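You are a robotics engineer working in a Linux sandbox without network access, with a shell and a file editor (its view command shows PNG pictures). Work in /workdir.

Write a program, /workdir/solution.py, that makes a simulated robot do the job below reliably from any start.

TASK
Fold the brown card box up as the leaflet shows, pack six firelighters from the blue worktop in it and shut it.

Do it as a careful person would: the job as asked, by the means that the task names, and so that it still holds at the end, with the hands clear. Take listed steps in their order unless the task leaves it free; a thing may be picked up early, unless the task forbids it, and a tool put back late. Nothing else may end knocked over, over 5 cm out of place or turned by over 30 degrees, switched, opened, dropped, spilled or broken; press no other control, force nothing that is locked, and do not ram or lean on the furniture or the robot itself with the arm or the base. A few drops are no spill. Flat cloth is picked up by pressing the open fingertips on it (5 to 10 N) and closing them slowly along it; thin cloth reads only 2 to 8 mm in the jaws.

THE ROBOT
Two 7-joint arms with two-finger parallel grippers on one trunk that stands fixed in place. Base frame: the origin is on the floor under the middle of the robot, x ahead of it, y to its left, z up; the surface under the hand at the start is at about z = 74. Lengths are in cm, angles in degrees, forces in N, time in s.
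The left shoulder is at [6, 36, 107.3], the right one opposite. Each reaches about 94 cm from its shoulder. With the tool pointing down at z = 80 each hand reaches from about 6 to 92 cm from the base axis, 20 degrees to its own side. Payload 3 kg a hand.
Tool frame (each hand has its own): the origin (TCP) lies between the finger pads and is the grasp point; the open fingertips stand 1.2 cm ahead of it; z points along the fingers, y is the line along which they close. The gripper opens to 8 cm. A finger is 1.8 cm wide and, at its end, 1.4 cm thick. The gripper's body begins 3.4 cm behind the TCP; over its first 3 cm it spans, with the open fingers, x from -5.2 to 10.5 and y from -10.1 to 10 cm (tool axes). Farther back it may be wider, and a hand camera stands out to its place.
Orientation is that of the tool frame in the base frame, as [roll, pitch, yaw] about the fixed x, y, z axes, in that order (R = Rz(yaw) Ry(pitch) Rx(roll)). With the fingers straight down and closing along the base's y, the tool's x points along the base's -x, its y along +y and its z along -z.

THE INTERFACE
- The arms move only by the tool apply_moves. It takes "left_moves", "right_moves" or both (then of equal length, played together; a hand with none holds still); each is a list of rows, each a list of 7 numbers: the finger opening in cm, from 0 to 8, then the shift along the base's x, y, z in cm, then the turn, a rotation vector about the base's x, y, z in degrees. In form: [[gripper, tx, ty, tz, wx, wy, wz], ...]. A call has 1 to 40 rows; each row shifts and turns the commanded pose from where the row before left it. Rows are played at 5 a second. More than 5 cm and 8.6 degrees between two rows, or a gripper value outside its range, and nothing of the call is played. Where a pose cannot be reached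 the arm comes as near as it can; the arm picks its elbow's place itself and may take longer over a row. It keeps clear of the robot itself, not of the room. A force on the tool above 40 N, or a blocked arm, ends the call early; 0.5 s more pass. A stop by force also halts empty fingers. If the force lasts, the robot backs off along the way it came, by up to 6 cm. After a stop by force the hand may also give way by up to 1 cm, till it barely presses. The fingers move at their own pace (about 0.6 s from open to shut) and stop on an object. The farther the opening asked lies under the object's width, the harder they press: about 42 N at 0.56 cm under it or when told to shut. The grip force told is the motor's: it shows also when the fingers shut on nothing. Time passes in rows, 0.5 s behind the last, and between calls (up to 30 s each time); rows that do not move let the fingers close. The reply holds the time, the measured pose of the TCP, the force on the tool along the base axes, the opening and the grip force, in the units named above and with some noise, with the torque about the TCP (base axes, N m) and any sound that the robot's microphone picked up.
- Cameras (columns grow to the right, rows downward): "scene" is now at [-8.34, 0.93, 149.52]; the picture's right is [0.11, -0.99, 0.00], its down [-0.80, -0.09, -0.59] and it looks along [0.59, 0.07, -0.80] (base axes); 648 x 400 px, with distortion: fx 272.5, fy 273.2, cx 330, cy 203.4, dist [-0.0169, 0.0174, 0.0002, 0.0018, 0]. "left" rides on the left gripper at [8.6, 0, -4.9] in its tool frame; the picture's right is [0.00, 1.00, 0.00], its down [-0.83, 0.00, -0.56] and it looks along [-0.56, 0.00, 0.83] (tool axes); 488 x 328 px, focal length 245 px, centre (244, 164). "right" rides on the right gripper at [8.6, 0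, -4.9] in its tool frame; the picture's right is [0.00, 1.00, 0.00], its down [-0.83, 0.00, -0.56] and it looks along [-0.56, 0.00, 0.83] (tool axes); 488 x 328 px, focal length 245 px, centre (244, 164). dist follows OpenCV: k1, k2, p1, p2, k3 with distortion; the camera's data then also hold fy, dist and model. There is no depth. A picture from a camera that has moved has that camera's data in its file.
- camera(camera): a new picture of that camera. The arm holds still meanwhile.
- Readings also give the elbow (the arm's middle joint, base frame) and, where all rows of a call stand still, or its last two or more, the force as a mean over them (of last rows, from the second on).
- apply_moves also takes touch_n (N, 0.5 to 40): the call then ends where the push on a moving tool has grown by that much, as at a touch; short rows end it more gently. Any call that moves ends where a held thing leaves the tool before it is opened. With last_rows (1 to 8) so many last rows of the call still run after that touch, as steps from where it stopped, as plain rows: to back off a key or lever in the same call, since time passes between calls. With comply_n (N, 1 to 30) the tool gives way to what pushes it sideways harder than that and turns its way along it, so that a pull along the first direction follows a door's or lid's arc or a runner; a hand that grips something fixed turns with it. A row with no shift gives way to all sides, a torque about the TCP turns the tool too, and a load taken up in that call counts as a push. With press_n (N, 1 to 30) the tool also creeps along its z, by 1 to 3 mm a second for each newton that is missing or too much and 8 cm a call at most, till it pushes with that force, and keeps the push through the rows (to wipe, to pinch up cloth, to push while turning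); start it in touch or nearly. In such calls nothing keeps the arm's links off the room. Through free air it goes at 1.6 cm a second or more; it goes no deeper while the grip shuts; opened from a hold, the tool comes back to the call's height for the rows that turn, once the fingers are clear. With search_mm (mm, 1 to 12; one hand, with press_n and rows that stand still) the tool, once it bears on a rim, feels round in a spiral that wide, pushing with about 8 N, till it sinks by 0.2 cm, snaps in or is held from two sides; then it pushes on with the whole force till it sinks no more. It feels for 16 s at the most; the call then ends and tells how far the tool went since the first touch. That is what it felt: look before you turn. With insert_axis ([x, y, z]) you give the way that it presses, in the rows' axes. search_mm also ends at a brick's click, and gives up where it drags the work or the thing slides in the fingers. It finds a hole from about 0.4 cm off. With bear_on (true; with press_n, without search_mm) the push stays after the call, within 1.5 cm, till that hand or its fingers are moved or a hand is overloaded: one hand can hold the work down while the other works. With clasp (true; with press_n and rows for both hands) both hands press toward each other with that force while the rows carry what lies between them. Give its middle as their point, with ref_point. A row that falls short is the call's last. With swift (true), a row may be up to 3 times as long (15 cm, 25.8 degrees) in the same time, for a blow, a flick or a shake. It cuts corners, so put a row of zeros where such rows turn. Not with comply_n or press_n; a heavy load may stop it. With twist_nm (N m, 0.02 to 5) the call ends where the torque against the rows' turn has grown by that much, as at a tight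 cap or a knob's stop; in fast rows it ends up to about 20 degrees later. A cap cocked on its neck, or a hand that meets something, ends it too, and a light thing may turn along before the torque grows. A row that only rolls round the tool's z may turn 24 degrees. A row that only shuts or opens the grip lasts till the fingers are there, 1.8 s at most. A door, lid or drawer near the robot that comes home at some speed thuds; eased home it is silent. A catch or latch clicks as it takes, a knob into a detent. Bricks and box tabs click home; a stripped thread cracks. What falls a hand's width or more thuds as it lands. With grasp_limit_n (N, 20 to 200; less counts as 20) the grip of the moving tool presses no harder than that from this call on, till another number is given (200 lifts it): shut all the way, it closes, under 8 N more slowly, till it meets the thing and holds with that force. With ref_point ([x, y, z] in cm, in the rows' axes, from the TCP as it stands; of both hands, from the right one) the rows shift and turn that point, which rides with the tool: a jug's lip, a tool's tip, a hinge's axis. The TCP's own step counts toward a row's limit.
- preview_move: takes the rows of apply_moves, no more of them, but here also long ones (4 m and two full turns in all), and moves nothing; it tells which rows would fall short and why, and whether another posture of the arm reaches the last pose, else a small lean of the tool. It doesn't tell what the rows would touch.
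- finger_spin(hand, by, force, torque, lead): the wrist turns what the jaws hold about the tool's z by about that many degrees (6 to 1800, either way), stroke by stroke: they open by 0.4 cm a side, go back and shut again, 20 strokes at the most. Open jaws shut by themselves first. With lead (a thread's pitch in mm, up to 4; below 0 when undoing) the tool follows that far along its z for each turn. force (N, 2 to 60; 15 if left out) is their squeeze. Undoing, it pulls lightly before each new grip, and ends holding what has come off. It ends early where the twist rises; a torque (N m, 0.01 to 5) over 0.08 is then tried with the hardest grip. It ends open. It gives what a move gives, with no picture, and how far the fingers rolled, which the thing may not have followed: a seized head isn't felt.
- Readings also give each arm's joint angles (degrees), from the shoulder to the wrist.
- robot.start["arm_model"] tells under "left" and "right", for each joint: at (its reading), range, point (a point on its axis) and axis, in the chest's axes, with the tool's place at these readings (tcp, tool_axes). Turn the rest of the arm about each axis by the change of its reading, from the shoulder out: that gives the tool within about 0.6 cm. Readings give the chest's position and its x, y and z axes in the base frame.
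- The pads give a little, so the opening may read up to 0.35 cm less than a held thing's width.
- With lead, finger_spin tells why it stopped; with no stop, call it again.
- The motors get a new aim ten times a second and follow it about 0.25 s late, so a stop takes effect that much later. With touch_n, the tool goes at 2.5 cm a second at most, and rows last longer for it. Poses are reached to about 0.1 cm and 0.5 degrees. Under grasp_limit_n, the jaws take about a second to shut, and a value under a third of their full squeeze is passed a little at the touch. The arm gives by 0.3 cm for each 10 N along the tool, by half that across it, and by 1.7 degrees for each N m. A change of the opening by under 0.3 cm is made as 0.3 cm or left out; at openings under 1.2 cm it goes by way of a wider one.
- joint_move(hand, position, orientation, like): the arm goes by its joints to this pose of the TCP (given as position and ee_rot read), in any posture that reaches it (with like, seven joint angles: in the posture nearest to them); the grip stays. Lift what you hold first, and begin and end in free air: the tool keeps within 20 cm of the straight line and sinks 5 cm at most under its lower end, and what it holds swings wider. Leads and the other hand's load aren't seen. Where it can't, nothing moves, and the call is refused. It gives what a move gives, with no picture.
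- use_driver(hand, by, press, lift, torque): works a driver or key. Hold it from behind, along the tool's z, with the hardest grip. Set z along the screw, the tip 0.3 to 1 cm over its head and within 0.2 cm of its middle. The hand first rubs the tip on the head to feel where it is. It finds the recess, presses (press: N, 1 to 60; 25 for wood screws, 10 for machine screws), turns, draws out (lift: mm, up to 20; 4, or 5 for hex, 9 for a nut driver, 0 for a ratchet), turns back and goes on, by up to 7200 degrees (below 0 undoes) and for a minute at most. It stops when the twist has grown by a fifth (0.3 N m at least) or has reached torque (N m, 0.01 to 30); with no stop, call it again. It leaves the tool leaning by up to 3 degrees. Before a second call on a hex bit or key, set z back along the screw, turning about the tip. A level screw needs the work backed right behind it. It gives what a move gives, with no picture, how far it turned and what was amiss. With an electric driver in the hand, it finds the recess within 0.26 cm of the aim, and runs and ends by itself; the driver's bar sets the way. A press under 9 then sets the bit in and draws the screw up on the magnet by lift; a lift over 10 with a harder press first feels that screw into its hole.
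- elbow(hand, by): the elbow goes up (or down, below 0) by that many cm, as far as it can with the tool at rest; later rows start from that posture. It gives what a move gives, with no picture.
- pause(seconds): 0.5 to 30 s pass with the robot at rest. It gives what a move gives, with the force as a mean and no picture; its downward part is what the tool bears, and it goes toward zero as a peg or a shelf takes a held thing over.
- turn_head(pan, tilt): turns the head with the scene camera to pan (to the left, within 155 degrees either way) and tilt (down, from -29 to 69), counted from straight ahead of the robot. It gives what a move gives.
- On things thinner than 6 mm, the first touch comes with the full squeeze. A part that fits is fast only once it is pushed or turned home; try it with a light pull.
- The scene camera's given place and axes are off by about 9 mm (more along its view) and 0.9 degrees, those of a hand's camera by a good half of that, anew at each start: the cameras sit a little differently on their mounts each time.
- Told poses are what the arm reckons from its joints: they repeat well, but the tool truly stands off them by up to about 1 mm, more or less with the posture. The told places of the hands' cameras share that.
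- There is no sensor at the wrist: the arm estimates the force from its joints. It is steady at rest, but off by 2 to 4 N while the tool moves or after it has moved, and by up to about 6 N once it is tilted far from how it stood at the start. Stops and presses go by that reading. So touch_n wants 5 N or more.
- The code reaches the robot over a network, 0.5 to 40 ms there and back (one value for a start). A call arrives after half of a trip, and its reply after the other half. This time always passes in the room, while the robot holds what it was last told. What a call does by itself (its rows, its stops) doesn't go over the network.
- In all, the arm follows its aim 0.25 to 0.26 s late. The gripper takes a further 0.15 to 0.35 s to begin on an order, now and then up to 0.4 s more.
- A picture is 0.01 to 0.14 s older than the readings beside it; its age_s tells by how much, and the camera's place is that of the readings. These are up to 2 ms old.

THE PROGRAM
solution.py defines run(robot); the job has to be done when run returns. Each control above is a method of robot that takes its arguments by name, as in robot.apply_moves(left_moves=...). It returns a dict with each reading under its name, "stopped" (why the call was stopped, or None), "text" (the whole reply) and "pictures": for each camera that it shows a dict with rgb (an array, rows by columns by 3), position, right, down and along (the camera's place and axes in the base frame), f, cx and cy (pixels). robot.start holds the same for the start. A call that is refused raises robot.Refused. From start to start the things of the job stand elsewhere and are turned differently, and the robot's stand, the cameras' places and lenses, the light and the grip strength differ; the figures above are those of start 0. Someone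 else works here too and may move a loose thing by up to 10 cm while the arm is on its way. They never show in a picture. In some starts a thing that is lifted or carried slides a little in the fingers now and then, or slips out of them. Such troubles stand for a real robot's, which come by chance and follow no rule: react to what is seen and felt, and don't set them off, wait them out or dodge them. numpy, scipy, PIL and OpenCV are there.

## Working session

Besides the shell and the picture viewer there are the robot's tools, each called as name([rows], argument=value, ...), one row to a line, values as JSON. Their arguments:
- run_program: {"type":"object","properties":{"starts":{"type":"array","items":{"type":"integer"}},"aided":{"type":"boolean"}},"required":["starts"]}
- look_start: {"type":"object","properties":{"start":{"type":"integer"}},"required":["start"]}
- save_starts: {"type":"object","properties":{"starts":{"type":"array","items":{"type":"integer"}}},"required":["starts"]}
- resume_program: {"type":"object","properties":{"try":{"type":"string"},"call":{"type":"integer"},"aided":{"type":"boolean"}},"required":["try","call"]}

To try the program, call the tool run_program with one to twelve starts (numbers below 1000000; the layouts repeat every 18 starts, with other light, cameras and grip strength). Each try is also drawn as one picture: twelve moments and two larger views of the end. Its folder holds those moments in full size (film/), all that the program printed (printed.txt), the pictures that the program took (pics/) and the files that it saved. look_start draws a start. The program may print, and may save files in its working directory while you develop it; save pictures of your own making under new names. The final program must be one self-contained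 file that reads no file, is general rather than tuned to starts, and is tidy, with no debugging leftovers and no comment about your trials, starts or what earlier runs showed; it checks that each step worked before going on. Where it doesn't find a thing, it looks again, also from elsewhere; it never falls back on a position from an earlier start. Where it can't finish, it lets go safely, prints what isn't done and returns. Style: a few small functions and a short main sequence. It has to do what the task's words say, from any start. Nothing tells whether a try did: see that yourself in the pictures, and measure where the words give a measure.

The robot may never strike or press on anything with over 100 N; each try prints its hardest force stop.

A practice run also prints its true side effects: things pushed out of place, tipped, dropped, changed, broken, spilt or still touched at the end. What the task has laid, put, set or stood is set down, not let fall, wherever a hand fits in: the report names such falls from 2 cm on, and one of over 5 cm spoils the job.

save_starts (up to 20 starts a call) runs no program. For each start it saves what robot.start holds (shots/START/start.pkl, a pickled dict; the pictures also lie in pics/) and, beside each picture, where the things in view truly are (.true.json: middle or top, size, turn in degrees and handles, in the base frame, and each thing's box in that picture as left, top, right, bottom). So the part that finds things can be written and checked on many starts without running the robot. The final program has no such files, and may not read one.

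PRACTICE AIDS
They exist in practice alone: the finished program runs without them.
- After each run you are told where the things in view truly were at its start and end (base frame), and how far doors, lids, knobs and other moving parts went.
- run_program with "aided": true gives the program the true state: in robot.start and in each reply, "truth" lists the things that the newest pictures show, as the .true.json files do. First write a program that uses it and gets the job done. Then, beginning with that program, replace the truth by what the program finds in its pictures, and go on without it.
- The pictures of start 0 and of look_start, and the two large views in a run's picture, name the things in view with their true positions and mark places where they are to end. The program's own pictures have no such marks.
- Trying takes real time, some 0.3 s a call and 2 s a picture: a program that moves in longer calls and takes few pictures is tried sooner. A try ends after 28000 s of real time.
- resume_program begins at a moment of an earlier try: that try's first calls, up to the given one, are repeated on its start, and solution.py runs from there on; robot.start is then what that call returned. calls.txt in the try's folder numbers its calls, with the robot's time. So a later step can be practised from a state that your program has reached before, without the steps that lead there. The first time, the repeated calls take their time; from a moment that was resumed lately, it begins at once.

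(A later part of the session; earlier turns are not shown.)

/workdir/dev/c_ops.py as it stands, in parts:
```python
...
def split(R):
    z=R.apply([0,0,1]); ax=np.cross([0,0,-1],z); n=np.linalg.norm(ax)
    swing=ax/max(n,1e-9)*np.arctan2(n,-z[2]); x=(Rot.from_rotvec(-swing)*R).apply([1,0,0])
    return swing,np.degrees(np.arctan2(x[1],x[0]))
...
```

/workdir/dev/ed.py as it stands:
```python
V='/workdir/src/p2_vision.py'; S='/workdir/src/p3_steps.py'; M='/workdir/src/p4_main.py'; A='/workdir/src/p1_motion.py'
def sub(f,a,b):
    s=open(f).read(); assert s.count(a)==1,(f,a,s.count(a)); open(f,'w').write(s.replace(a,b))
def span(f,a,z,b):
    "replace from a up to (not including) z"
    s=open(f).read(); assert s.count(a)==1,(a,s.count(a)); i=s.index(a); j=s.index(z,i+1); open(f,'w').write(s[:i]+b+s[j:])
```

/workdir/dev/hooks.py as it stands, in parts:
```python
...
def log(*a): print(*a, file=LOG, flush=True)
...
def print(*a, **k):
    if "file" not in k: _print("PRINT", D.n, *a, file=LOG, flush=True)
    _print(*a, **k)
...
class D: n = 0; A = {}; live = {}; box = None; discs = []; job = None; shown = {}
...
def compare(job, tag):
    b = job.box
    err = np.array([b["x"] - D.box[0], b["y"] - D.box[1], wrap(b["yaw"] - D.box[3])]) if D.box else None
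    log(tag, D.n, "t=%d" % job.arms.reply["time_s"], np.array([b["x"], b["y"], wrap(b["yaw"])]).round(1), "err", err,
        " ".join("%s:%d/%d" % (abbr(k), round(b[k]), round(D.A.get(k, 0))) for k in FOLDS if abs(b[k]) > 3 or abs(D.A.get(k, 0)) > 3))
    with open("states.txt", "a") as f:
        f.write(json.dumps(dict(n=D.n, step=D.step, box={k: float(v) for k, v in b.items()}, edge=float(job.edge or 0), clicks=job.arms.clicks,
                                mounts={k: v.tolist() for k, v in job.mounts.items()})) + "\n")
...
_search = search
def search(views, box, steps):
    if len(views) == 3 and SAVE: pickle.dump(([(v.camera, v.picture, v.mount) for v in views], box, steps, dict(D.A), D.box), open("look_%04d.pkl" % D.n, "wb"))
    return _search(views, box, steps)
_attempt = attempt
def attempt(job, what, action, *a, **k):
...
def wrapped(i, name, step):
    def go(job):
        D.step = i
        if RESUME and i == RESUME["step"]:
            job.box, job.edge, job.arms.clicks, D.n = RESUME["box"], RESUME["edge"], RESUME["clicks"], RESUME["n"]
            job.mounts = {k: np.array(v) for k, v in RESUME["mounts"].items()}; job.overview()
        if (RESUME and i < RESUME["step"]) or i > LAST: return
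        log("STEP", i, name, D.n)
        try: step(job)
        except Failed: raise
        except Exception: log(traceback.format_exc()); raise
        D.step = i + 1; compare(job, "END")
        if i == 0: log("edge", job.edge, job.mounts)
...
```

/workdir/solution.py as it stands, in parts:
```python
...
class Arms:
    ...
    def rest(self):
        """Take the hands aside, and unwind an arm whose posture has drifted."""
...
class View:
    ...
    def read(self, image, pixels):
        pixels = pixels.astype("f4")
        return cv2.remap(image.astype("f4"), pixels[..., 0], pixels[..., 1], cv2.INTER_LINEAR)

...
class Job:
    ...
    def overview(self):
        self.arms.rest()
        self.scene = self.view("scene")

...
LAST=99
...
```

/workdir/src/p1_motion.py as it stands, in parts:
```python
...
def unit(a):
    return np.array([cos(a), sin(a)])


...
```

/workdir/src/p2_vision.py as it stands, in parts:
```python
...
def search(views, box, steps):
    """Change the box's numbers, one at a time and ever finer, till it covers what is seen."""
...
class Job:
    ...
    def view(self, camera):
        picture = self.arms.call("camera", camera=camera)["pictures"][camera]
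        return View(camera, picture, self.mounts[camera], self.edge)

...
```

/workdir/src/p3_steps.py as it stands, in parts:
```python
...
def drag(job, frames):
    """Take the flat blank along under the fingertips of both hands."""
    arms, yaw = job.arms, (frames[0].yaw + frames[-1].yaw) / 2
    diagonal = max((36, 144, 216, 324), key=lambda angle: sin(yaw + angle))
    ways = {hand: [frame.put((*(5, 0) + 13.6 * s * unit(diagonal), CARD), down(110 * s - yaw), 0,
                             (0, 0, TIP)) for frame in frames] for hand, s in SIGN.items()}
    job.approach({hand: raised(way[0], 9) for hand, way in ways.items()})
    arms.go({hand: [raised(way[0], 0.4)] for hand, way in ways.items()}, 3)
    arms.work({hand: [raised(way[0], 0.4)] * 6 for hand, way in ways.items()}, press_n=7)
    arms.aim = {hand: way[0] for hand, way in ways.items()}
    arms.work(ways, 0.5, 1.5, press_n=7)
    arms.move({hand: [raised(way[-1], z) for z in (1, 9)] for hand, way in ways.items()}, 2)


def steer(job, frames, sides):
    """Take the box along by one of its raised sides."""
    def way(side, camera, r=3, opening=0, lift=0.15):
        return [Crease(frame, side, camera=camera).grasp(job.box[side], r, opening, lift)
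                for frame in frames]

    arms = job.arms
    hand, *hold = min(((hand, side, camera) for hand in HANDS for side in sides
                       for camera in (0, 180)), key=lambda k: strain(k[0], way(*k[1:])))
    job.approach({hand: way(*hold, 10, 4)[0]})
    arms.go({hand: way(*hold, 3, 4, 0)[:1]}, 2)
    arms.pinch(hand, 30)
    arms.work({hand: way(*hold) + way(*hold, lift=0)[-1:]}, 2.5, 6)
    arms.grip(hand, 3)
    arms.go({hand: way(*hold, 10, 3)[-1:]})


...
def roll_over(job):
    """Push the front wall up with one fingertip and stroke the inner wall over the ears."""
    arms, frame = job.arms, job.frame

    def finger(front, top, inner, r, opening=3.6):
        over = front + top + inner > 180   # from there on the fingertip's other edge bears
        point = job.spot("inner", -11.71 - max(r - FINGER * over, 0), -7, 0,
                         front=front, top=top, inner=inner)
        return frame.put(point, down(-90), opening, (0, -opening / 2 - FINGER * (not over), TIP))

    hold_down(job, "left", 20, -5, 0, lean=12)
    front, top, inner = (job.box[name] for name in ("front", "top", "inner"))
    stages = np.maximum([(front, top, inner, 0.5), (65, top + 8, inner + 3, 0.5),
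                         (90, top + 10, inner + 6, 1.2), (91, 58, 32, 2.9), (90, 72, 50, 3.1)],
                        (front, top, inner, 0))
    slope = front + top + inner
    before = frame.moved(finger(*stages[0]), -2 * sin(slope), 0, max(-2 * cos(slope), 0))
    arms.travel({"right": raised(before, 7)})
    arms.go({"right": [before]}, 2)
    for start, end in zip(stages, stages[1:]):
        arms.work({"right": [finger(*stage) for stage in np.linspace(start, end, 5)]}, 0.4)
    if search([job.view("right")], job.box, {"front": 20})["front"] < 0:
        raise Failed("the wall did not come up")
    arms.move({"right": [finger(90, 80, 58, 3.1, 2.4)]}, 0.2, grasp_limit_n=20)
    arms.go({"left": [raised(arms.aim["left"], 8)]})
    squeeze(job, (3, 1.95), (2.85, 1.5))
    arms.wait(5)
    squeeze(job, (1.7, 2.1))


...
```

View /workdir/pics/v.png

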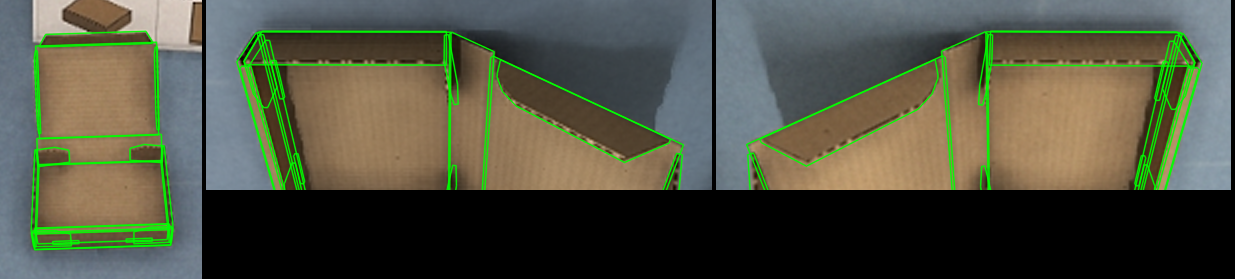

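```bash
cd /workdir && cat > dev/build.py <<'EOF'
# build.py final | dev [last=N] [res=RUN:CALL[:STEP[:LAST]],...] [save=1] [extra=file]
import sys,json,py_compile,glob,re
src=''.join(open(f).read() for f in sorted(glob.glob('/workdir/src/p*.py')))
if sys.argv[1]!='final':
    o=dict(a.split('=') for a in sys.argv[2:]); RS=[]
    for spec in filter(None,o.get('res','').split(',')):
        run,call,*rest=spec.split(':'); d=glob.glob('/workdir/runs/%s*/'%run)[0]
        R=[s for s in map(json.loads,open(d+'states.txt')) if s['n']<=int(call)][-1]
        R['t']=int(re.findall(r'(?:LOOK|END) %d t=(\d+)'%R['n'],open(d+'log.txt').read())[-1])
        if rest and rest[0]: R['step']=int(rest[0])
        if rest[1:]: R['last']=int(rest[1])
        print(d,'resume at call',R['n'],'step',R['step']); RS.append(R)
    src+='\nRESUMES=%r\nLAST=%s\nSAVE=%s\n'%(RS,o.get('last',99),o.get('save',0))+open('/workdir/dev/hooks.py').read()
    if 'extra' in o: src+=open('/workdir/dev/'+o['extra']).read()
open('/workdir/solution.py','w').write(src); py_compile.compile('/workdir/solution.py',doraise=True)
EOF
cat > /tmp/e.py <<'EOF'
exec(open('/workdir/dev/ed.py').read())
H='/workdir/dev/hooks.py'
sub(H,'''        D.step = i
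        if RESUME and''','''        global LAST
        D.step = i; t0 = job.arms.robot.start["time_s"]
        RESUME = min(RESUMES, key=lambda r: abs(r["t"] - t0)) if t0 > 0 else None
        if RESUME: LAST = RESUME.get("last", LAST)
        if RESUME and''')
sub(H,'''job.overview()
''','''job.flat_card = RESUME.get("flat", 0.23); job.overview()
            if i >= 5: job.box.update({"front": 89, "top": 89, "inner": 90, "left front ear": 90, "right front ear": 90})
''')
sub(H,'clicks=job.arms.clicks,','clicks=job.arms.clicks, flat=job.flat_card,')
sub(H,'''    return _search(views, box, steps)
''','''    found = _search(views, box, steps)
    if len(views) == 1 and views[0].camera != "scene": log("  HANDLOOK", D.n, {k: round(found[k]) for k in steps})
    return found
''')
EOF
python3 /tmp/e.py; python3 dev/build.py dev res=063_start1:647,063_start5:396:4:4
```

```text
/workdir/runs/063_start1/ resume at call 647 step 7
/workdir/runs/063_start5/ resume at call 396 step 4
```

resume_program(try="063_start1", call=647, aided=true)

```text
start 1: the program ran to its end; ended at 1692 s after 252 calls; force stops 11, the hardest at 45 N; side effects: none; picture: runs/064_start1/film.png
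truly, at the start (base frame, cm): brown card box middle [46.3, -0.4, 74.1], turned -125.0 degrees; firelighter middle [37.2, 35.0, 75.3], turned -6.0 degrees; brown card box inside top [46.5, -0.5, 74.3], turned -125.0 degrees; firelighter middle [37.4, 24.2, 75.3], turned -78.0 degrees; firelighter middle [58.5, -30.3, 75.3], turned 84.0 degrees; firelighter middle [50.2, -28.5, 75.3], turned 168.0 degrees; firelighter middle [32.3, -26.0, 75.3], turned 84.0 degrees; firelighter middle [45.2, 28.1, 75.3], turned 3.0 degrees; brown card box right lid wing middle [55.3, -19.0, 74.1], turned to 0.0 degrees (shut 90.0, open 0.0); brown card box right back ear middle [47.4, -14.6, 74.1], turned to 0.0 degrees (shut 90.0, open 0.0); brown card box left front ear middle [45.0, 14.0, 74.1], turned to 0.0 degrees (shut 90.0, open 0.0); brown card box left side middle [52.7, 8.8, 74.1], turned to 0.0 degrees (shut 90.0, open 0.0); brown card box lid middle [60.9, -10.5, 74.1], turned to 0.0 degrees (shut 90.0, open 0.0); brown card box lid flap middle [67.6, -15.1, 74.1], turned to 0.0 degrees (shut 90.0, open 0.0); brown card box left back ear middle [60.1, 3.6, 74.1], turned to 0.0 degrees (shut 90.0, open 0.0); brown card box back wall middle [53.8, -5.6, 74.1], turned to -0.0 degrees (shut 90.0, open 0.0)
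truly, at the end (base frame, cm): brown card box middle [45.0, 6.0, 74.1], turned -180.0 degrees; firelighter middle [49.0, 8.4, 75.6], turned -171.0 degrees; brown card box inside top [45.0, 5.9, 74.3], turned -180.0 degrees; firelighter middle [39.9, 7.9, 75.6], turned -4.0 degrees; firelighter middle [49.7, 3.1, 75.6], turned -86.0 degrees; firelighter middle [40.2, 2.8, 75.6], turned 79.0 degrees; firelighter middle [44.5, 8.1, 75.6], turned -5.0 degrees; firelighter middle [45.0, 3.2, 75.6], turned -96.0 degrees; brown card box inner wall middle [45.0, 18.1, 77.3], turned to 25.7 degrees (shut 90.0, open 0.0); brown card box lid flap middle [45.2, -19.9, 74.2], turned to 0.1 degrees (shut 90.0, open 0.0); brown card box wall top middle [45.0, 17.2, 75.2], turned to 32.9 degrees (shut 90.0, open 0.0); brown card box left front ear middle [51.8, 13.2, 76.2], turned to 81.9 degrees (shut 90.0, open 0.0); brown card box front wall middle [45.0, 15.1, 74.6], turned to 12.2 degrees (shut 90.0, open 0.0); brown card box right front ear middle [37.8, 13.3, 76.5], turned to 79.0 degrees (shut 90.0, open 0.0); brown card box left lid wing middle [55.3, -11.9, 74.2], turned to 0.5 degrees (shut 90.0, open 0.0); brown card box lid middle [45.2, -11.7, 74.1], turned to 0.0 degrees (shut 90.0, open 0.0)
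truly, parts that move: brown card box right lid wing turns from 90 (shut) to 0 (open) degrees: 0 at the start, 0 to 0.6 on the way, 0.5 at the end; brown card box right back ear turns from 90 (shut) to 0 (open) degrees: 0 at the start, -32.8 to 139.6 on the way, 79.6 at the end; brown card box left front ear turns from 90 (shut) to 0 (open) degrees: 0 at the start, -33.2 to 140.3 on the way, 81.9 at the end; brown card box left side turns from 90 (shut) to 0 (open) degrees: 0 at the start, 0 to 149.7 on the way, 87 at the end; brown card box lid turns from 90 (shut) to 0 (open) degrees: 0 at the start, -0.2 to 0.3 on the way, 0 at the end; brown card box lid flap turns from 90 (shut) to 0 (open) degrees: 0 at the start, 0 to 0.1 on the way, 0.1 at the end; brown card box left back ear turns from 90 (shut) to 0 (open) degrees: 0 at the start, -33.8 to 139.8 on the way, 20.7 at the end; brown card box back wall turns from 90 (shut) to 0 (open) degrees: -0 at the start, -0.6 to 0.6 on the way, -0 at the end
moving the box: stopped in row 4 (left hand): the force on the tool passed its limit at 40 N (the readings are from after the stop); the commanded pose is now the measured one
moving the box: stopped in row 4 (left hand): the force on the tool passed its limit at 40 N (the readings are from after the stop); the commanded pose is now the measured one
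moving the box: stopped in row 4 (left hand): the force on the tool passed its limit at 40 N (the readings are from after the stop); the commanded pose is now the measured one
moving the box: stopped in row 1 (left hand): the force on the tool passed its limit at 43 N (the readings are from after the stop); the commanded pose is now the measured one
Stopped: the box could not be made out. Not done: shut the lid
```

resume_program(try="063_start5", call=396, aided=true)

```text
start 5: the program ran to its end; ended at 892 s after 61 calls; force stops 0; side effects: none; picture: runs/065_start5/film.png
truly, at the start (base frame, cm): brown card box middle [49.6, 12.4, 74.1], turned -109.0 degrees; firelighter middle [54.6, 40.4, 75.3], turned -25.0 degrees; brown card box inside top [49.7, 12.3, 74.3], turned -109.0 degrees; firelighter middle [43.0, -6.9, 75.3], turned 58.0 degrees; firelighter middle [63.8, 30.2, 75.3], turned 50.0 degrees; firelighter middle [42.1, 31.7, 75.3], turned -68.0 degrees; firelighter middle [58.3, -9.6, 75.3], turned 127.0 degrees; firelighter middle [49.3, -25.4, 75.3], turned 105.0 degrees; brown card box left front ear middle [44.5, 25.9, 74.1], turned to 0.0 degrees (shut 90.0, open 0.0); brown card box left side middle [53.2, 22.9, 74.1], turned to 0.0 degrees (shut 90.0, open 0.0); brown card box front wall middle [40.9, 15.4, 74.1], turned to -0.0 degrees (shut 90.0, open 0.0); brown card box wall top middle [38.8, 16.1, 74.1], turned to -0.0 degrees (shut 90.0, open 0.0); brown card box inner wall middle [36.7, 16.9, 74.1], turned to 0.0 degrees (shut 90.0, open 0.0); brown card box right back ear middle [54.5, -1.0, 74.1], turned to 0.0 degrees (shut 90.0, open 0.0); brown card box left back ear middle [61.7, 19.9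, 74.1], turned to 0.0 degrees (shut 90.0, open 0.0); brown card box right side middle [45.9, 1.9, 74.1], turned to 0.0 degrees (shut 90.0, open 0.0)
truly, at the end (base frame, cm): brown card box middle [42.4, 6.9, 74.2], turned -89.0 degrees; firelighter middle [40.3, -44.0, 75.3], turned 57.0 degrees; brown card box inside top [42.6, 6.9, 74.3], turned -89.0 degrees; firelighter middle [48.1, -44.0, 75.3], turned 127.0 degrees; firelighter middle [56.3, -44.1, 75.3], turned 103.0 degrees; firelighter middle [40.3, 44.0, 75.3], turned 50.0 degrees; firelighter middle [64.3, 44.1, 75.3], turned -68.0 degrees; firelighter middle [48.3, 44.0, 75.3], turned -26.0 degrees; brown card box left side middle [42.3, 16.1, 76.1], turned to 89.6 degrees (shut 90.0, open 0.0); brown card box left back ear middle [49.5, 13.9, 76.1], turned to 81.1 degrees (shut 90.0, open 0.0); brown card box left lid wing middle [60.3, 17.2, 74.2], turned to 0.6 degrees (shut 90.0, open 0.0); brown card box back wall middle [51.5, 7.0, 74.2], turned to -0.0 degrees (shut 90.0, open 0.0); brown card box lid middle [60.1, 7.1, 74.2], turned to 0.0 degrees (shut 90.0, open 0.0); brown card box wall top middle [35.6, 6.8, 78.1], turned to 86.2 degrees (shut 90.0, open 0.0); brown card box inner wall middle [35.9, 6.8, 76.2], turned to 92.7 degrees (shut 90.0, open 0.0); brown card box front wall middle [35.2, 6.8, 76.1], turned to 89.2 degrees (shut 90.0, open 0.0)
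truly, parts that move: brown card box left front ear turns from 90 (shut) to 0 (open) degrees: 0 at the start, -30.2 to 139.8 on the way, 89.5 at the end; brown card box left side turns from 90 (shut) to 0 (open) degrees: 0 at the start, 0 to 148.9 on the way, 89.6 at the end; brown card box front wall turns from 90 (shut) to 0 (open) degrees: -0 at the start, -0.6 to 90.7 on the way, 89.2 at the end; brown card box wall top turns from 90 (shut) to 0 (open) degrees: -0 at the start, -0.1 to 97 on the way, 86.2 at the end; brown card box inner wall turns from 90 (shut) to 0 (open) degrees: 0 at the start, 0 to 108.5 on the way, 92.7 at the end; brown card box right back ear turns from 90 (shut) to 0 (open) degrees: 0 at the start, -25.8 to 140.4 on the way, 82.1 at the end; brown card box left back ear turns from 90 (shut) to 0 (open) degrees: 0 at the start, -30.9 to 138.7 on the way, 81.1 at the end; brown card box right side turns from 90 (shut) to 0 (open) degrees: 0 at the start, 0 to 146.9 on the way, 88.8 at the end
The box is folded, packed and shut.
```

```bash
cd /workdir; ls runs | tail -4; head -12 runs/064_start1/log.txt | cut -c1-220; wc -l runs/063_start1/calls.txt runs/064_start1/calls.txt; sed -n '645,649p' runs/063_start1/calls.txt | cut -c1-150;  head -3 runs/064_start1/calls.txt | cut -c1-150; sed -n '645,649p' runs/064_start1/calls.txt | cut -c1-150; echo; cut -c1-170 runs/065_start5/log.txt
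```

```text
063_start4
063_start5
064_start1
065_start5
STEP 7 pack the firelighters 649
DO moving the box 649
   . 652 steer:664 l g4.01 F[0 1 0] [ 44.1   5.3  74.2 -27. ] Lbe:66 Ls:88 Rbe:82 Lfe:82 Rs:78
   . 653 pinch:222 l g0.24 F[1 0 0] [ 44.    5.3  74.2 -26. ] Lbe:63
   . 654 steer:666 l g0.24 F[0 0 1] [32.7  0.7 74.2 -6. ] Lbe:-6 Ls:90
   . 655 steer:667 l g3.03 F[0 1 0] [32.7  0.7 74.2 -6. ] Lbe:12 Ls:88
   . 656 steer:668 l g3.03 F[ 0  0 -1] [32.7  0.8 74.2 -6. ] Lbe:20
  BADVIEW 662 scene
LOOK 668 t=1306 [32.8  0.6 -5.5] err [ 0.06 -0.18  0.54] front:29/22 top:1/38 inner:62/31 Ls:88/87 Lfe:90/82 Lbe:20/20 Rs:79/78 Rfe:74/0 Rbe:80/82
DO moving the box 668
   . 671 steer:664 l g3.98 F[0 0 0] [32.7  0.8 74.2 -6. ] Rfe:79 front:23 top:38 inner:31
   . 672 pinch:222 l g0.27 F[0 0 0] [32.7  0.7 74.2 -6. ] 
  672 runs/063_start1/calls.txt
  899 runs/064_start1/calls.txt
 1571 total
645 1273.8 s camera
646 1273.8 s camera
647 1276.5 s apply_moves
648 1279.4 s apply_moves
649 1279.4 s camera
1 3.3 s apply_moves
2 3.4 s camera
3 6.1 s apply_moves
645 1271.1 s camera
646 1271.1 s camera
647 1273.7 s apply_moves
648 1274.8 s apply_moves
649 1274.8 s camera

STEP 4 roll the front wall into its slots 398
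DO breaking the wall's top 398
   . 401 break_top:845 r g3.22 F[-1 -2 -1] [42.4  7.  74.2  0. ] inner:30 top:5 front:22 Rfe:82 Lfe:82 Rs:86 Ls:88 Rbe:82
   . 402 break_top:846 r g3.22 F[-1 -1  1] [42.4  7.  74.2  0. ] 
   . 403 pinch:222 r g0.30 F[-2 -3  4] [42.5  7.  74.2  0. ] top:29 inner:19
   . 404 break_top:850 r g0.30 F[-1 -1  9] [42.3  7.  74.2  0. ] top:71 inner:22 front:28
   . 405 break_top:852 l g7.99 F[-1 -1  0] r g0.30 F[0 0 8] [42.3  7.  74.2  0. ] 
   . 406 break_top:853 r g0.30 F[ 1 -1  2] [42.4  7.  74.2  0. ] top:56 inner:17 front:20
   . 407 break_top:854 r g3.00 F[ 1 -2  0] [42.5  7.1 74.2  0. ] top:40 inner:23
   . 408 break_top:855 r g3.00 F[ 0  0 -1] [42.5  7.1 74.2  0. ] 
LOOK 415 t=813 [42.4  7.1  0.6] err [-0.13 -0.04  0.61] front:23/20 top:36/40 inner:25/23 Ls:91/88 Lfe:82/82 Lbe:82/81 Rs:88/86 Rfe:82/82 Rbe:82/82
DO locking the front wall 415
   . 418 hold_down:702 l g0.00 F[0 1 0] [42.5  7.1 74.2  0. ] Lbe:81
   . 419 press:228 l g0.00 F[-2  1  6] [42.5  7.  74.2  0. ] 
   . 420 press:231 l g0.00 F[-6  4 20] [42.6  6.9 74.2  1. ] 
   . 422 roll_over:890 r g3.55 F[2 0 1] [42.7  6.9 74.2  1. ] 
   . 423 roll_over:892 r g3.51 F[-4 -1  0] [42.7  6.9 74.2  1. ] top:55 inner:33 front:51
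   . 424 roll_over:892 r g3.55 F[-3  0  4] [42.7  6.9 74.2  1. ] Rfe:88 inner:35 front:78 Rs:84
   . 425 roll_over:892 r g3.55 F[-2 -1  3] [42.7  6.9 74.2  1. ] Rfe:92 inner:36 front:89
   . 426 roll_over:892 r g3.55 F[ 0 -2  9] [42.7  6.9 74.2  1. ] Rfe:95 top:72 inner:46 front:90 Rs:86
  HANDLOOK 427 {'front': 95}
   . 428 roll_over:895 r g2.37 F[ 0 -1  8] [42.7  6.9 74.2  1. ] Rfe:89 top:84 inner:49 front:87 Rs:88
   . 429 roll_over:896 l g0.00 F[0 0 0] [42.7  6.9 74.2  1. ] 
   . 430 roll_over:896 l g0.00 F[-1  1 -2] [42.7  6.9 74.2  1. ] 
  TEXT 431 ['squeeze:868', 'roll_over:897'] stopped in row 1 (right hand): the held thing left the tool; the commanded pose is now the measured one
   . 431 squeeze:868 r g1.96 F[ 0 -1  2] [42.7  6.8 74.1  0. ] top:88 inner:47
  TEXT 432 ['squeeze:868', 'roll_over:897'] stopped in row 2 (right hand): the held thing left the tool; the commanded pose is now the measured one
   . 432 squeeze:868 r g1.96 F[ 0 -1  1] [42.6  6.8 74.2  0. ] 
  TEXT 433 ['squeeze:868', 'roll_over:897'] stopped in row 2 (right hand): the held thing left the tool; the commanded pose is now the measured one
   . 433 squeeze:868 r g2.00 F[ 1 -1  0] [42.6  6.9 74.2  0. ] 
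  TEXT 434 ['squeeze:868', 'roll_over:897'] stopped in row 2 (right hand): the held thing left the tool; the commanded pose is now the measured one
   . 434 squeeze:868 r g1.96 F[0 0 0] [42.6  6.9 74.1  0. ] 
   . 435 squeeze:868 r g1.48 F[ 3 -2  7] [42.6  6.9 74.2  1. ] inner:60
   . 436 roll_over:898 l g0.00 F[-1  1 -2] r g1.59 F[ 2 -2  7] [42.6  6.9 74.2  1. ] top:90 inner:57
   . 437 squeeze:868 r g2.15 F[-1 -1  9] [42.4  6.9 74.1  0. ] Rs:90 top:97 inner:54 front:89
   . 438 squeeze:868 r g2.81 F[ 1 -1  5] [42.4  7.  74.1  1. ] inner:56
   . 439 squeeze:868 r g2.37 F[ 1 -1  2] [42.3  7.  74.2  1. ] inner:64 top:94
   . 440 squeeze:868 r g1.81 F[1 0 3] [42.3  7.  74.2  1. ] inner:88 top:78
   . 441 squeeze:868 r g0.93 F[0 0 1] [42.4  6.9 74.2  1. ] inner:108 top:72
   . 442 pinch:222 r g0.93 F[1 0 0] [42.4  6.9 74.2  1. ] 
   . 444 lock_front:913 l g0.00 F[0 0 0] [42.4  6.9 74.2  1. ] Lfe:90
   . 445 press:228 l g0.00 F[0 2 5] [42.4  6.9 74.2  1. ] 
   . 446 press:231 l g0.00 F[-3  4 20] [42.4  6.9 74.2  1. ] front:90
  TEXT 447 ['lock_front:918', 'act:1233'] heard: click, click
   . 447 lock_front:918 r g1.22 F[0 0 1] [42.4  6.9 74.2  1. ] inner:93 top:86
   . 448 lock_front:921 r g3.00 F[1 0 1] [42.4  6.9 74.2  1. ] 
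   . 449 lock_front:922 l g0.00 F[-1  2 20] r g3.00 F[0 0 1] [42.4  6.9 74.2  1. ] 
   . 450 lock_front:923 l g0.00 F[ 2  1 -2] [42.4  6.9 74.2  1. ] 
   . 451 lock_front:924 r g3.00 F[ 0 -1 -1] [42.4  6.9 74.2  1. ] 
LOOK 457 t=892 [42.3  6.9  0.6] err [-0.05 -0.   -0.35] front:90/89 top:71/86 inner:90/93 Ls:91/90 Lfe:90/90 Lbe:82/81 Rs:88/89 Rfe:88/90 Rbe:82/82
END 457 t=892 [42.3  6.9  0.6] err [-0.05 -0.   -0.35] front:89/89 top:89/86 inner:90/93 Ls:91/90 Lfe:90/90 Lbe:82/81 Rs:88/89 Rfe:90/90 Rbe:82/82
PRINT 457 The box is folded, packed and shut.
```

```bash
cd /workdir && sed -n '41,76p' runs/063_start4/log.txt | cut -c1-130; echo; grep -v "^   \." runs/064_start1/log.txt | cut -c1-110 | sed -n '5,40p'; grep "fetch\|deliver\|pinch" runs/064_start1/log.txt | head -8 | cut -c1-100
```

```text
LOOK 99 t=157 [50.7  4.7 20.1] err [-0.03  0.04  0.13] Ls:4/0
END 99 t=157 [50.7  4.7 20.1] err [-0.03  0.04  0.13] Ls:4/0
STEP 2 fold up the sides 99
DO moving the box 99
   . 102 drag:635 l g0.00 F[0 0 2] r g0.00 F[1 0 0] [50.7  4.7 74.1 20. ] 
   . 103 drag:636 l g0.00 F[-1  2  7] r g0.00 F[-1 -2  8] [50.8  4.7 74.2 20. ] 
  TEXT 104 ['drag:638', 'carry:668'] stopped in row 31 (right hand): the force on the tool passed its limit at 40 N (the readings 
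   . 104 drag:638 l g0.00 F[-2  0  4] r g0.99 F[-2  2  2] [44.3 -2.  74.2 28. ] 
PRINT 104 moving the box: stopped in row 31 (right hand): the force on the tool passed its limit at 40 N (the readings are from af
   . 105 let_go:243 l g0.00 F[1 1 0] r g3.20 F[0 1 0] [44.4 -2.  74.2 28. ] 
LOOK 112 t=182 [44.3 -2.  27.8] err [-0.1   0.02 -0.25] Ls:4/0
DO moving the box 112
   . 115 drag:635 l g0.00 F[-1  0  0] r g0.00 F[-1  2  2] [44.4 -2.  74.2 28. ] 
   . 116 drag:636 l g0.00 F[-2  2  8] r g0.00 F[-2  0  5] [44.4 -2.  74.1 28. ] 
  TEXT 117 ['drag:638', 'carry:668'] stopped in row 10 (right hand): the force on the tool passed its limit at 40 N (the readings 
   . 117 drag:638 l g0.00 F[-1  0  3] r g0.78 F[-1  1 -1] [44.  -3.  74.2 31. ] 
PRINT 117 moving the box: stopped in row 10 (right hand): the force on the tool passed its limit at 40 N (the readings are from af
   . 118 let_go:243 l g0.00 F[2 0 1] r g3.03 F[-1  0  0] [44.  -3.  74.2 31. ] 
LOOK 125 t=202 [43.9 -2.9 30.9] err [-0.08  0.08 -0.08] Ls:3/0
DO moving the box 125
   . 128 drag:635 l g0.00 F[-1 -1  2] r g0.00 F[-1  0 -1] [44.  -3.  74.2 31. ] 
  TEXT 129 ['drag:636', 'carry:668'] stopped in row 4 (right hand): the force on the tool passed its limit at 40 N (the readings a
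   . 129 drag:636 l g0.00 F[0 0 1] r g0.20 F[-1  2  0] [44.  -3.  74.2 31. ] 
PRINT 129 moving the box: stopped in row 4 (right hand): the force on the tool passed its limit at 40 N (the readings are from aft
   . 130 let_go:243 l g0.00 F[ 1  0 -1] r g2.41 F[ 0  2 -1] [44.  -3.  74.2 31. ] 
LOOK 137 t=219 [43.9 -2.9 30.9] err [-0.07  0.07 -0.13] Ls:3/0
DO moving the box 137
   . 140 drag:635 l g0.00 F[1 1 0] r g0.00 F[-1  0 -1] [44.  -3.  74.2 31. ] 
   . 141 drag:636 l g0.00 F[-1  1  7] r g0.00 F[-2 -2  8] [44.  -3.  74.1 31. ] 
  TEXT 142 ['drag:638', 'carry:668'] stopped in row 9 (right hand): the force on the tool passed its limit at 40 N (the readings a
   . 142 drag:638 l g0.00 F[0 0 2] r g0.00 F[-1  1  0] [44.  -3.4 74.2 35. ] 
PRINT 142 moving the box: stopped in row 9 (right hand): the force on the tool passed its limit at 40 N (the readings are from aft
   . 143 let_go:243 l g0.00 F[ 1 -1  0] r g0.00 F[-2  0 -1] [44.  -3.4 74.2 35. ] 
LOOK 151 t=239 [43.9 -3.4 35.1] err [-0.09  0.02  0.12] Ls:3/0
DO moving the box 151
   . 154 drag:635 l g0.00 F[0 1 1] r g0.00 F[-2  1  0] [44.  -3.4 74.2 35. ] 

DO moving the box 668
LOOK 681 t=1327 [45.  -0.1  0. ] err [ 0.05 -0.08  0.03] front:28/23 top:5/38 inner:62/31 Ls:88/87 Lfe:90/82 L
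LOOK 690 t=1335 [44.9 -0.1 -0. ] err [ 0.05 -0.08 -0.  ] front:28/23 top:5/38 inner:62/31 Ls:88/87 Lfe:90/82 L
  TEXT 697 ['deliver:1036', 'put_in:1079'] stopped in row 9 (left hand): the force on the tool changed by as m
LOOK 709 t=1364 [45.  -0.1 -0. ] err [ 0.06 -0.09 -0.02] front:28/23 top:5/38 inner:62/31 Ls:88/87 Lfe:90/82 L
LOOK 728 t=1392 [45.  -0.1  0. ] err [ 0.07 -0.09  0.  ] front:28/23 top:5/38 inner:62/31 Ls:88/87 Lfe:90/82 L
LOOK 747 t=1421 [45.  -0.1  0. ] err [ 0.07 -0.09  0.02] front:28/23 top:5/38 inner:62/31 Ls:88/87 Lfe:90/82 L
LOOK 766 t=1450 [45.  -0.1 -0. ] err [ 0.07 -0.09 -0.02] front:28/23 top:5/38 inner:62/31 Ls:88/87 Lfe:90/82 L
LOOK 785 t=1479 [45.  -0.1  0. ] err [ 0.05 -0.09  0.  ] front:28/23 top:5/38 inner:62/31 Ls:88/87 Lfe:90/82 L
END 798 t=1502 [45.  -0.1  0. ] err [ 0.05 -0.09  0.  ] front:28/23 top:5/38 inner:62/31 Ls:88/87 Lfe:90/82 Lb
STEP 8 shut the lid 798
DO moving the box 798
  TEXT 801 ['steer:664', 'carry:680'] stopped in row 4 (left hand): the force on the tool passed its limit at 
PRINT 801 moving the box: stopped in row 4 (left hand): the force on the tool passed its limit at 40 N (the re
LOOK 809 t=1520 [45.  -0.2  0.1] err [-0.03 -0.07  0.14] front:28/23 top:5/38 inner:62/31 Ls:88/87 Lfe:90/82 L
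DO moving the box 809
  TEXT 812 ['steer:664', 'carry:680'] stopped in row 4 (left hand): the force on the tool passed its limit at 
PRINT 812 moving the box: stopped in row 4 (left hand): the force on the tool passed its limit at 40 N (the re
LOOK 820 t=1537 [45.  -0.2  0.1] err [ 0.02 -0.14  0.12] front:28/23 top:5/38 inner:62/31 Ls:88/87 Lfe:90/82 L
DO moving the box 820
  TEXT 823 ['steer:664', 'carry:680'] stopped in row 4 (left hand): the force on the tool passed its limit at 
PRINT 823 moving the box: stopped in row 4 (left hand): the force on the tool passed its limit at 40 N (the re
LOOK 831 t=1554 [45.1 -0.3  0.2] err [ 0.05 -0.11  0.17] front:28/23 top:5/38 inner:62/31 Ls:88/87 Lfe:90/82 L
DO moving the box 831
  TEXT 835 ['steer:664', 'carry:680'] stopped in row 1 (left hand): the force on the tool passed its limit at 
PRINT 835 moving the box: stopped in row 1 (left hand): the force on the tool passed its limit at 43 N (the re
LOOK 843 t=1573 [45.2 -0.5  0.5] err [ 0.07 -0.14  0.48] front:28/23 top:5/38 inner:62/31 Ls:88/87 Lfe:90/82 L
DO moving the box 843
LOOK 857 t=1599 [ 45.1   5.9 -89.7] err [ 0.12 -0.05  0.27] front:28/23 top:5/38 inner:59/31 Ls:88/87 Lfe:90/8
DO shutting the lid 857
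  BADVIEW 887 scene
  BADVIEW 892 scene
  BADVIEW 897 scene
LOOK 897 t=1684 [44.  -7.4 -6. ] err [ -1.  -13.4  84. ] front:42/12 top:65/33 inner:67/26 back:57/0 lid:115/0
PRINT 897 Stopped: the box could not be made out. Not done: shut the lid
   . 653 pinch:222 l g0.24 F[1 0 0] [ 44.    5.3  74.2 -26. ] Lbe:63
   . 672 pinch:222 l g0.27 F[0 0 0] [32.7  0.7 74.2 -6. ] 
   . 693 fetch:1025 l g6.90 F[0 0 1] [44.9  0.  74.2  0. ] 
   . 694 fetch:1026 l g6.90 F[1 1 0] [44.9  0.  74.2  0. ] 
   . 695 pinch:222 l g4.51 F[1 1 0] [44.9  0.  74.2  0. ] 
   . 696 deliver:1035 l g4.51 F[ 0  0 -1] [44.9  0.  74.2  0. ] 
  TEXT 697 ['deliver:1036', 'put_in:1079'] stopped in row 9 (left hand): the force on the tool chang
   . 697 deliver:1036 l g4.51 F[ 1 -1  1] [44.9  0.  74.1  0. ] 
```

```bash
cd /workdir && cat > /tmp/e.py <<'EOF'
exec(open('/workdir/dev/ed.py').read())
sub(S,'max((36, 144, 216, 324), key','max((30, 150, 210, 330), key')
sub(S,'(5, 0) + 13.6 * s * unit(diagonal)','(7.2, 0) + 13.2 * s * unit(diagonal)')
sub(S,'''    """Take the box along by one of its raised sides."""
    def way(side, camera, r=3, opening=0, lift=0.15):''','''    """Take the box along by the rim of a raised side, with the fingers above any contents."""
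    def way(side, camera, r=4.25, opening=0, lift=0.15):''')
sub(S,'way(*hold, 3, 4, 0)[:1]','way(*hold, 4.25, 4, 0)[:1]')
sub(S,'''    if search([job.view("right")], job.box, {"front": 20})["front"] < 0:''','''    rolled = {**job.box, "top": 72, "inner": 50}
    if search([job.view("right")], rolled, {"front": 20})["front"] < 65:''')
EOF
python3 /tmp/e.py; python3 dev/build.py dev
```

```text
(no output)
```

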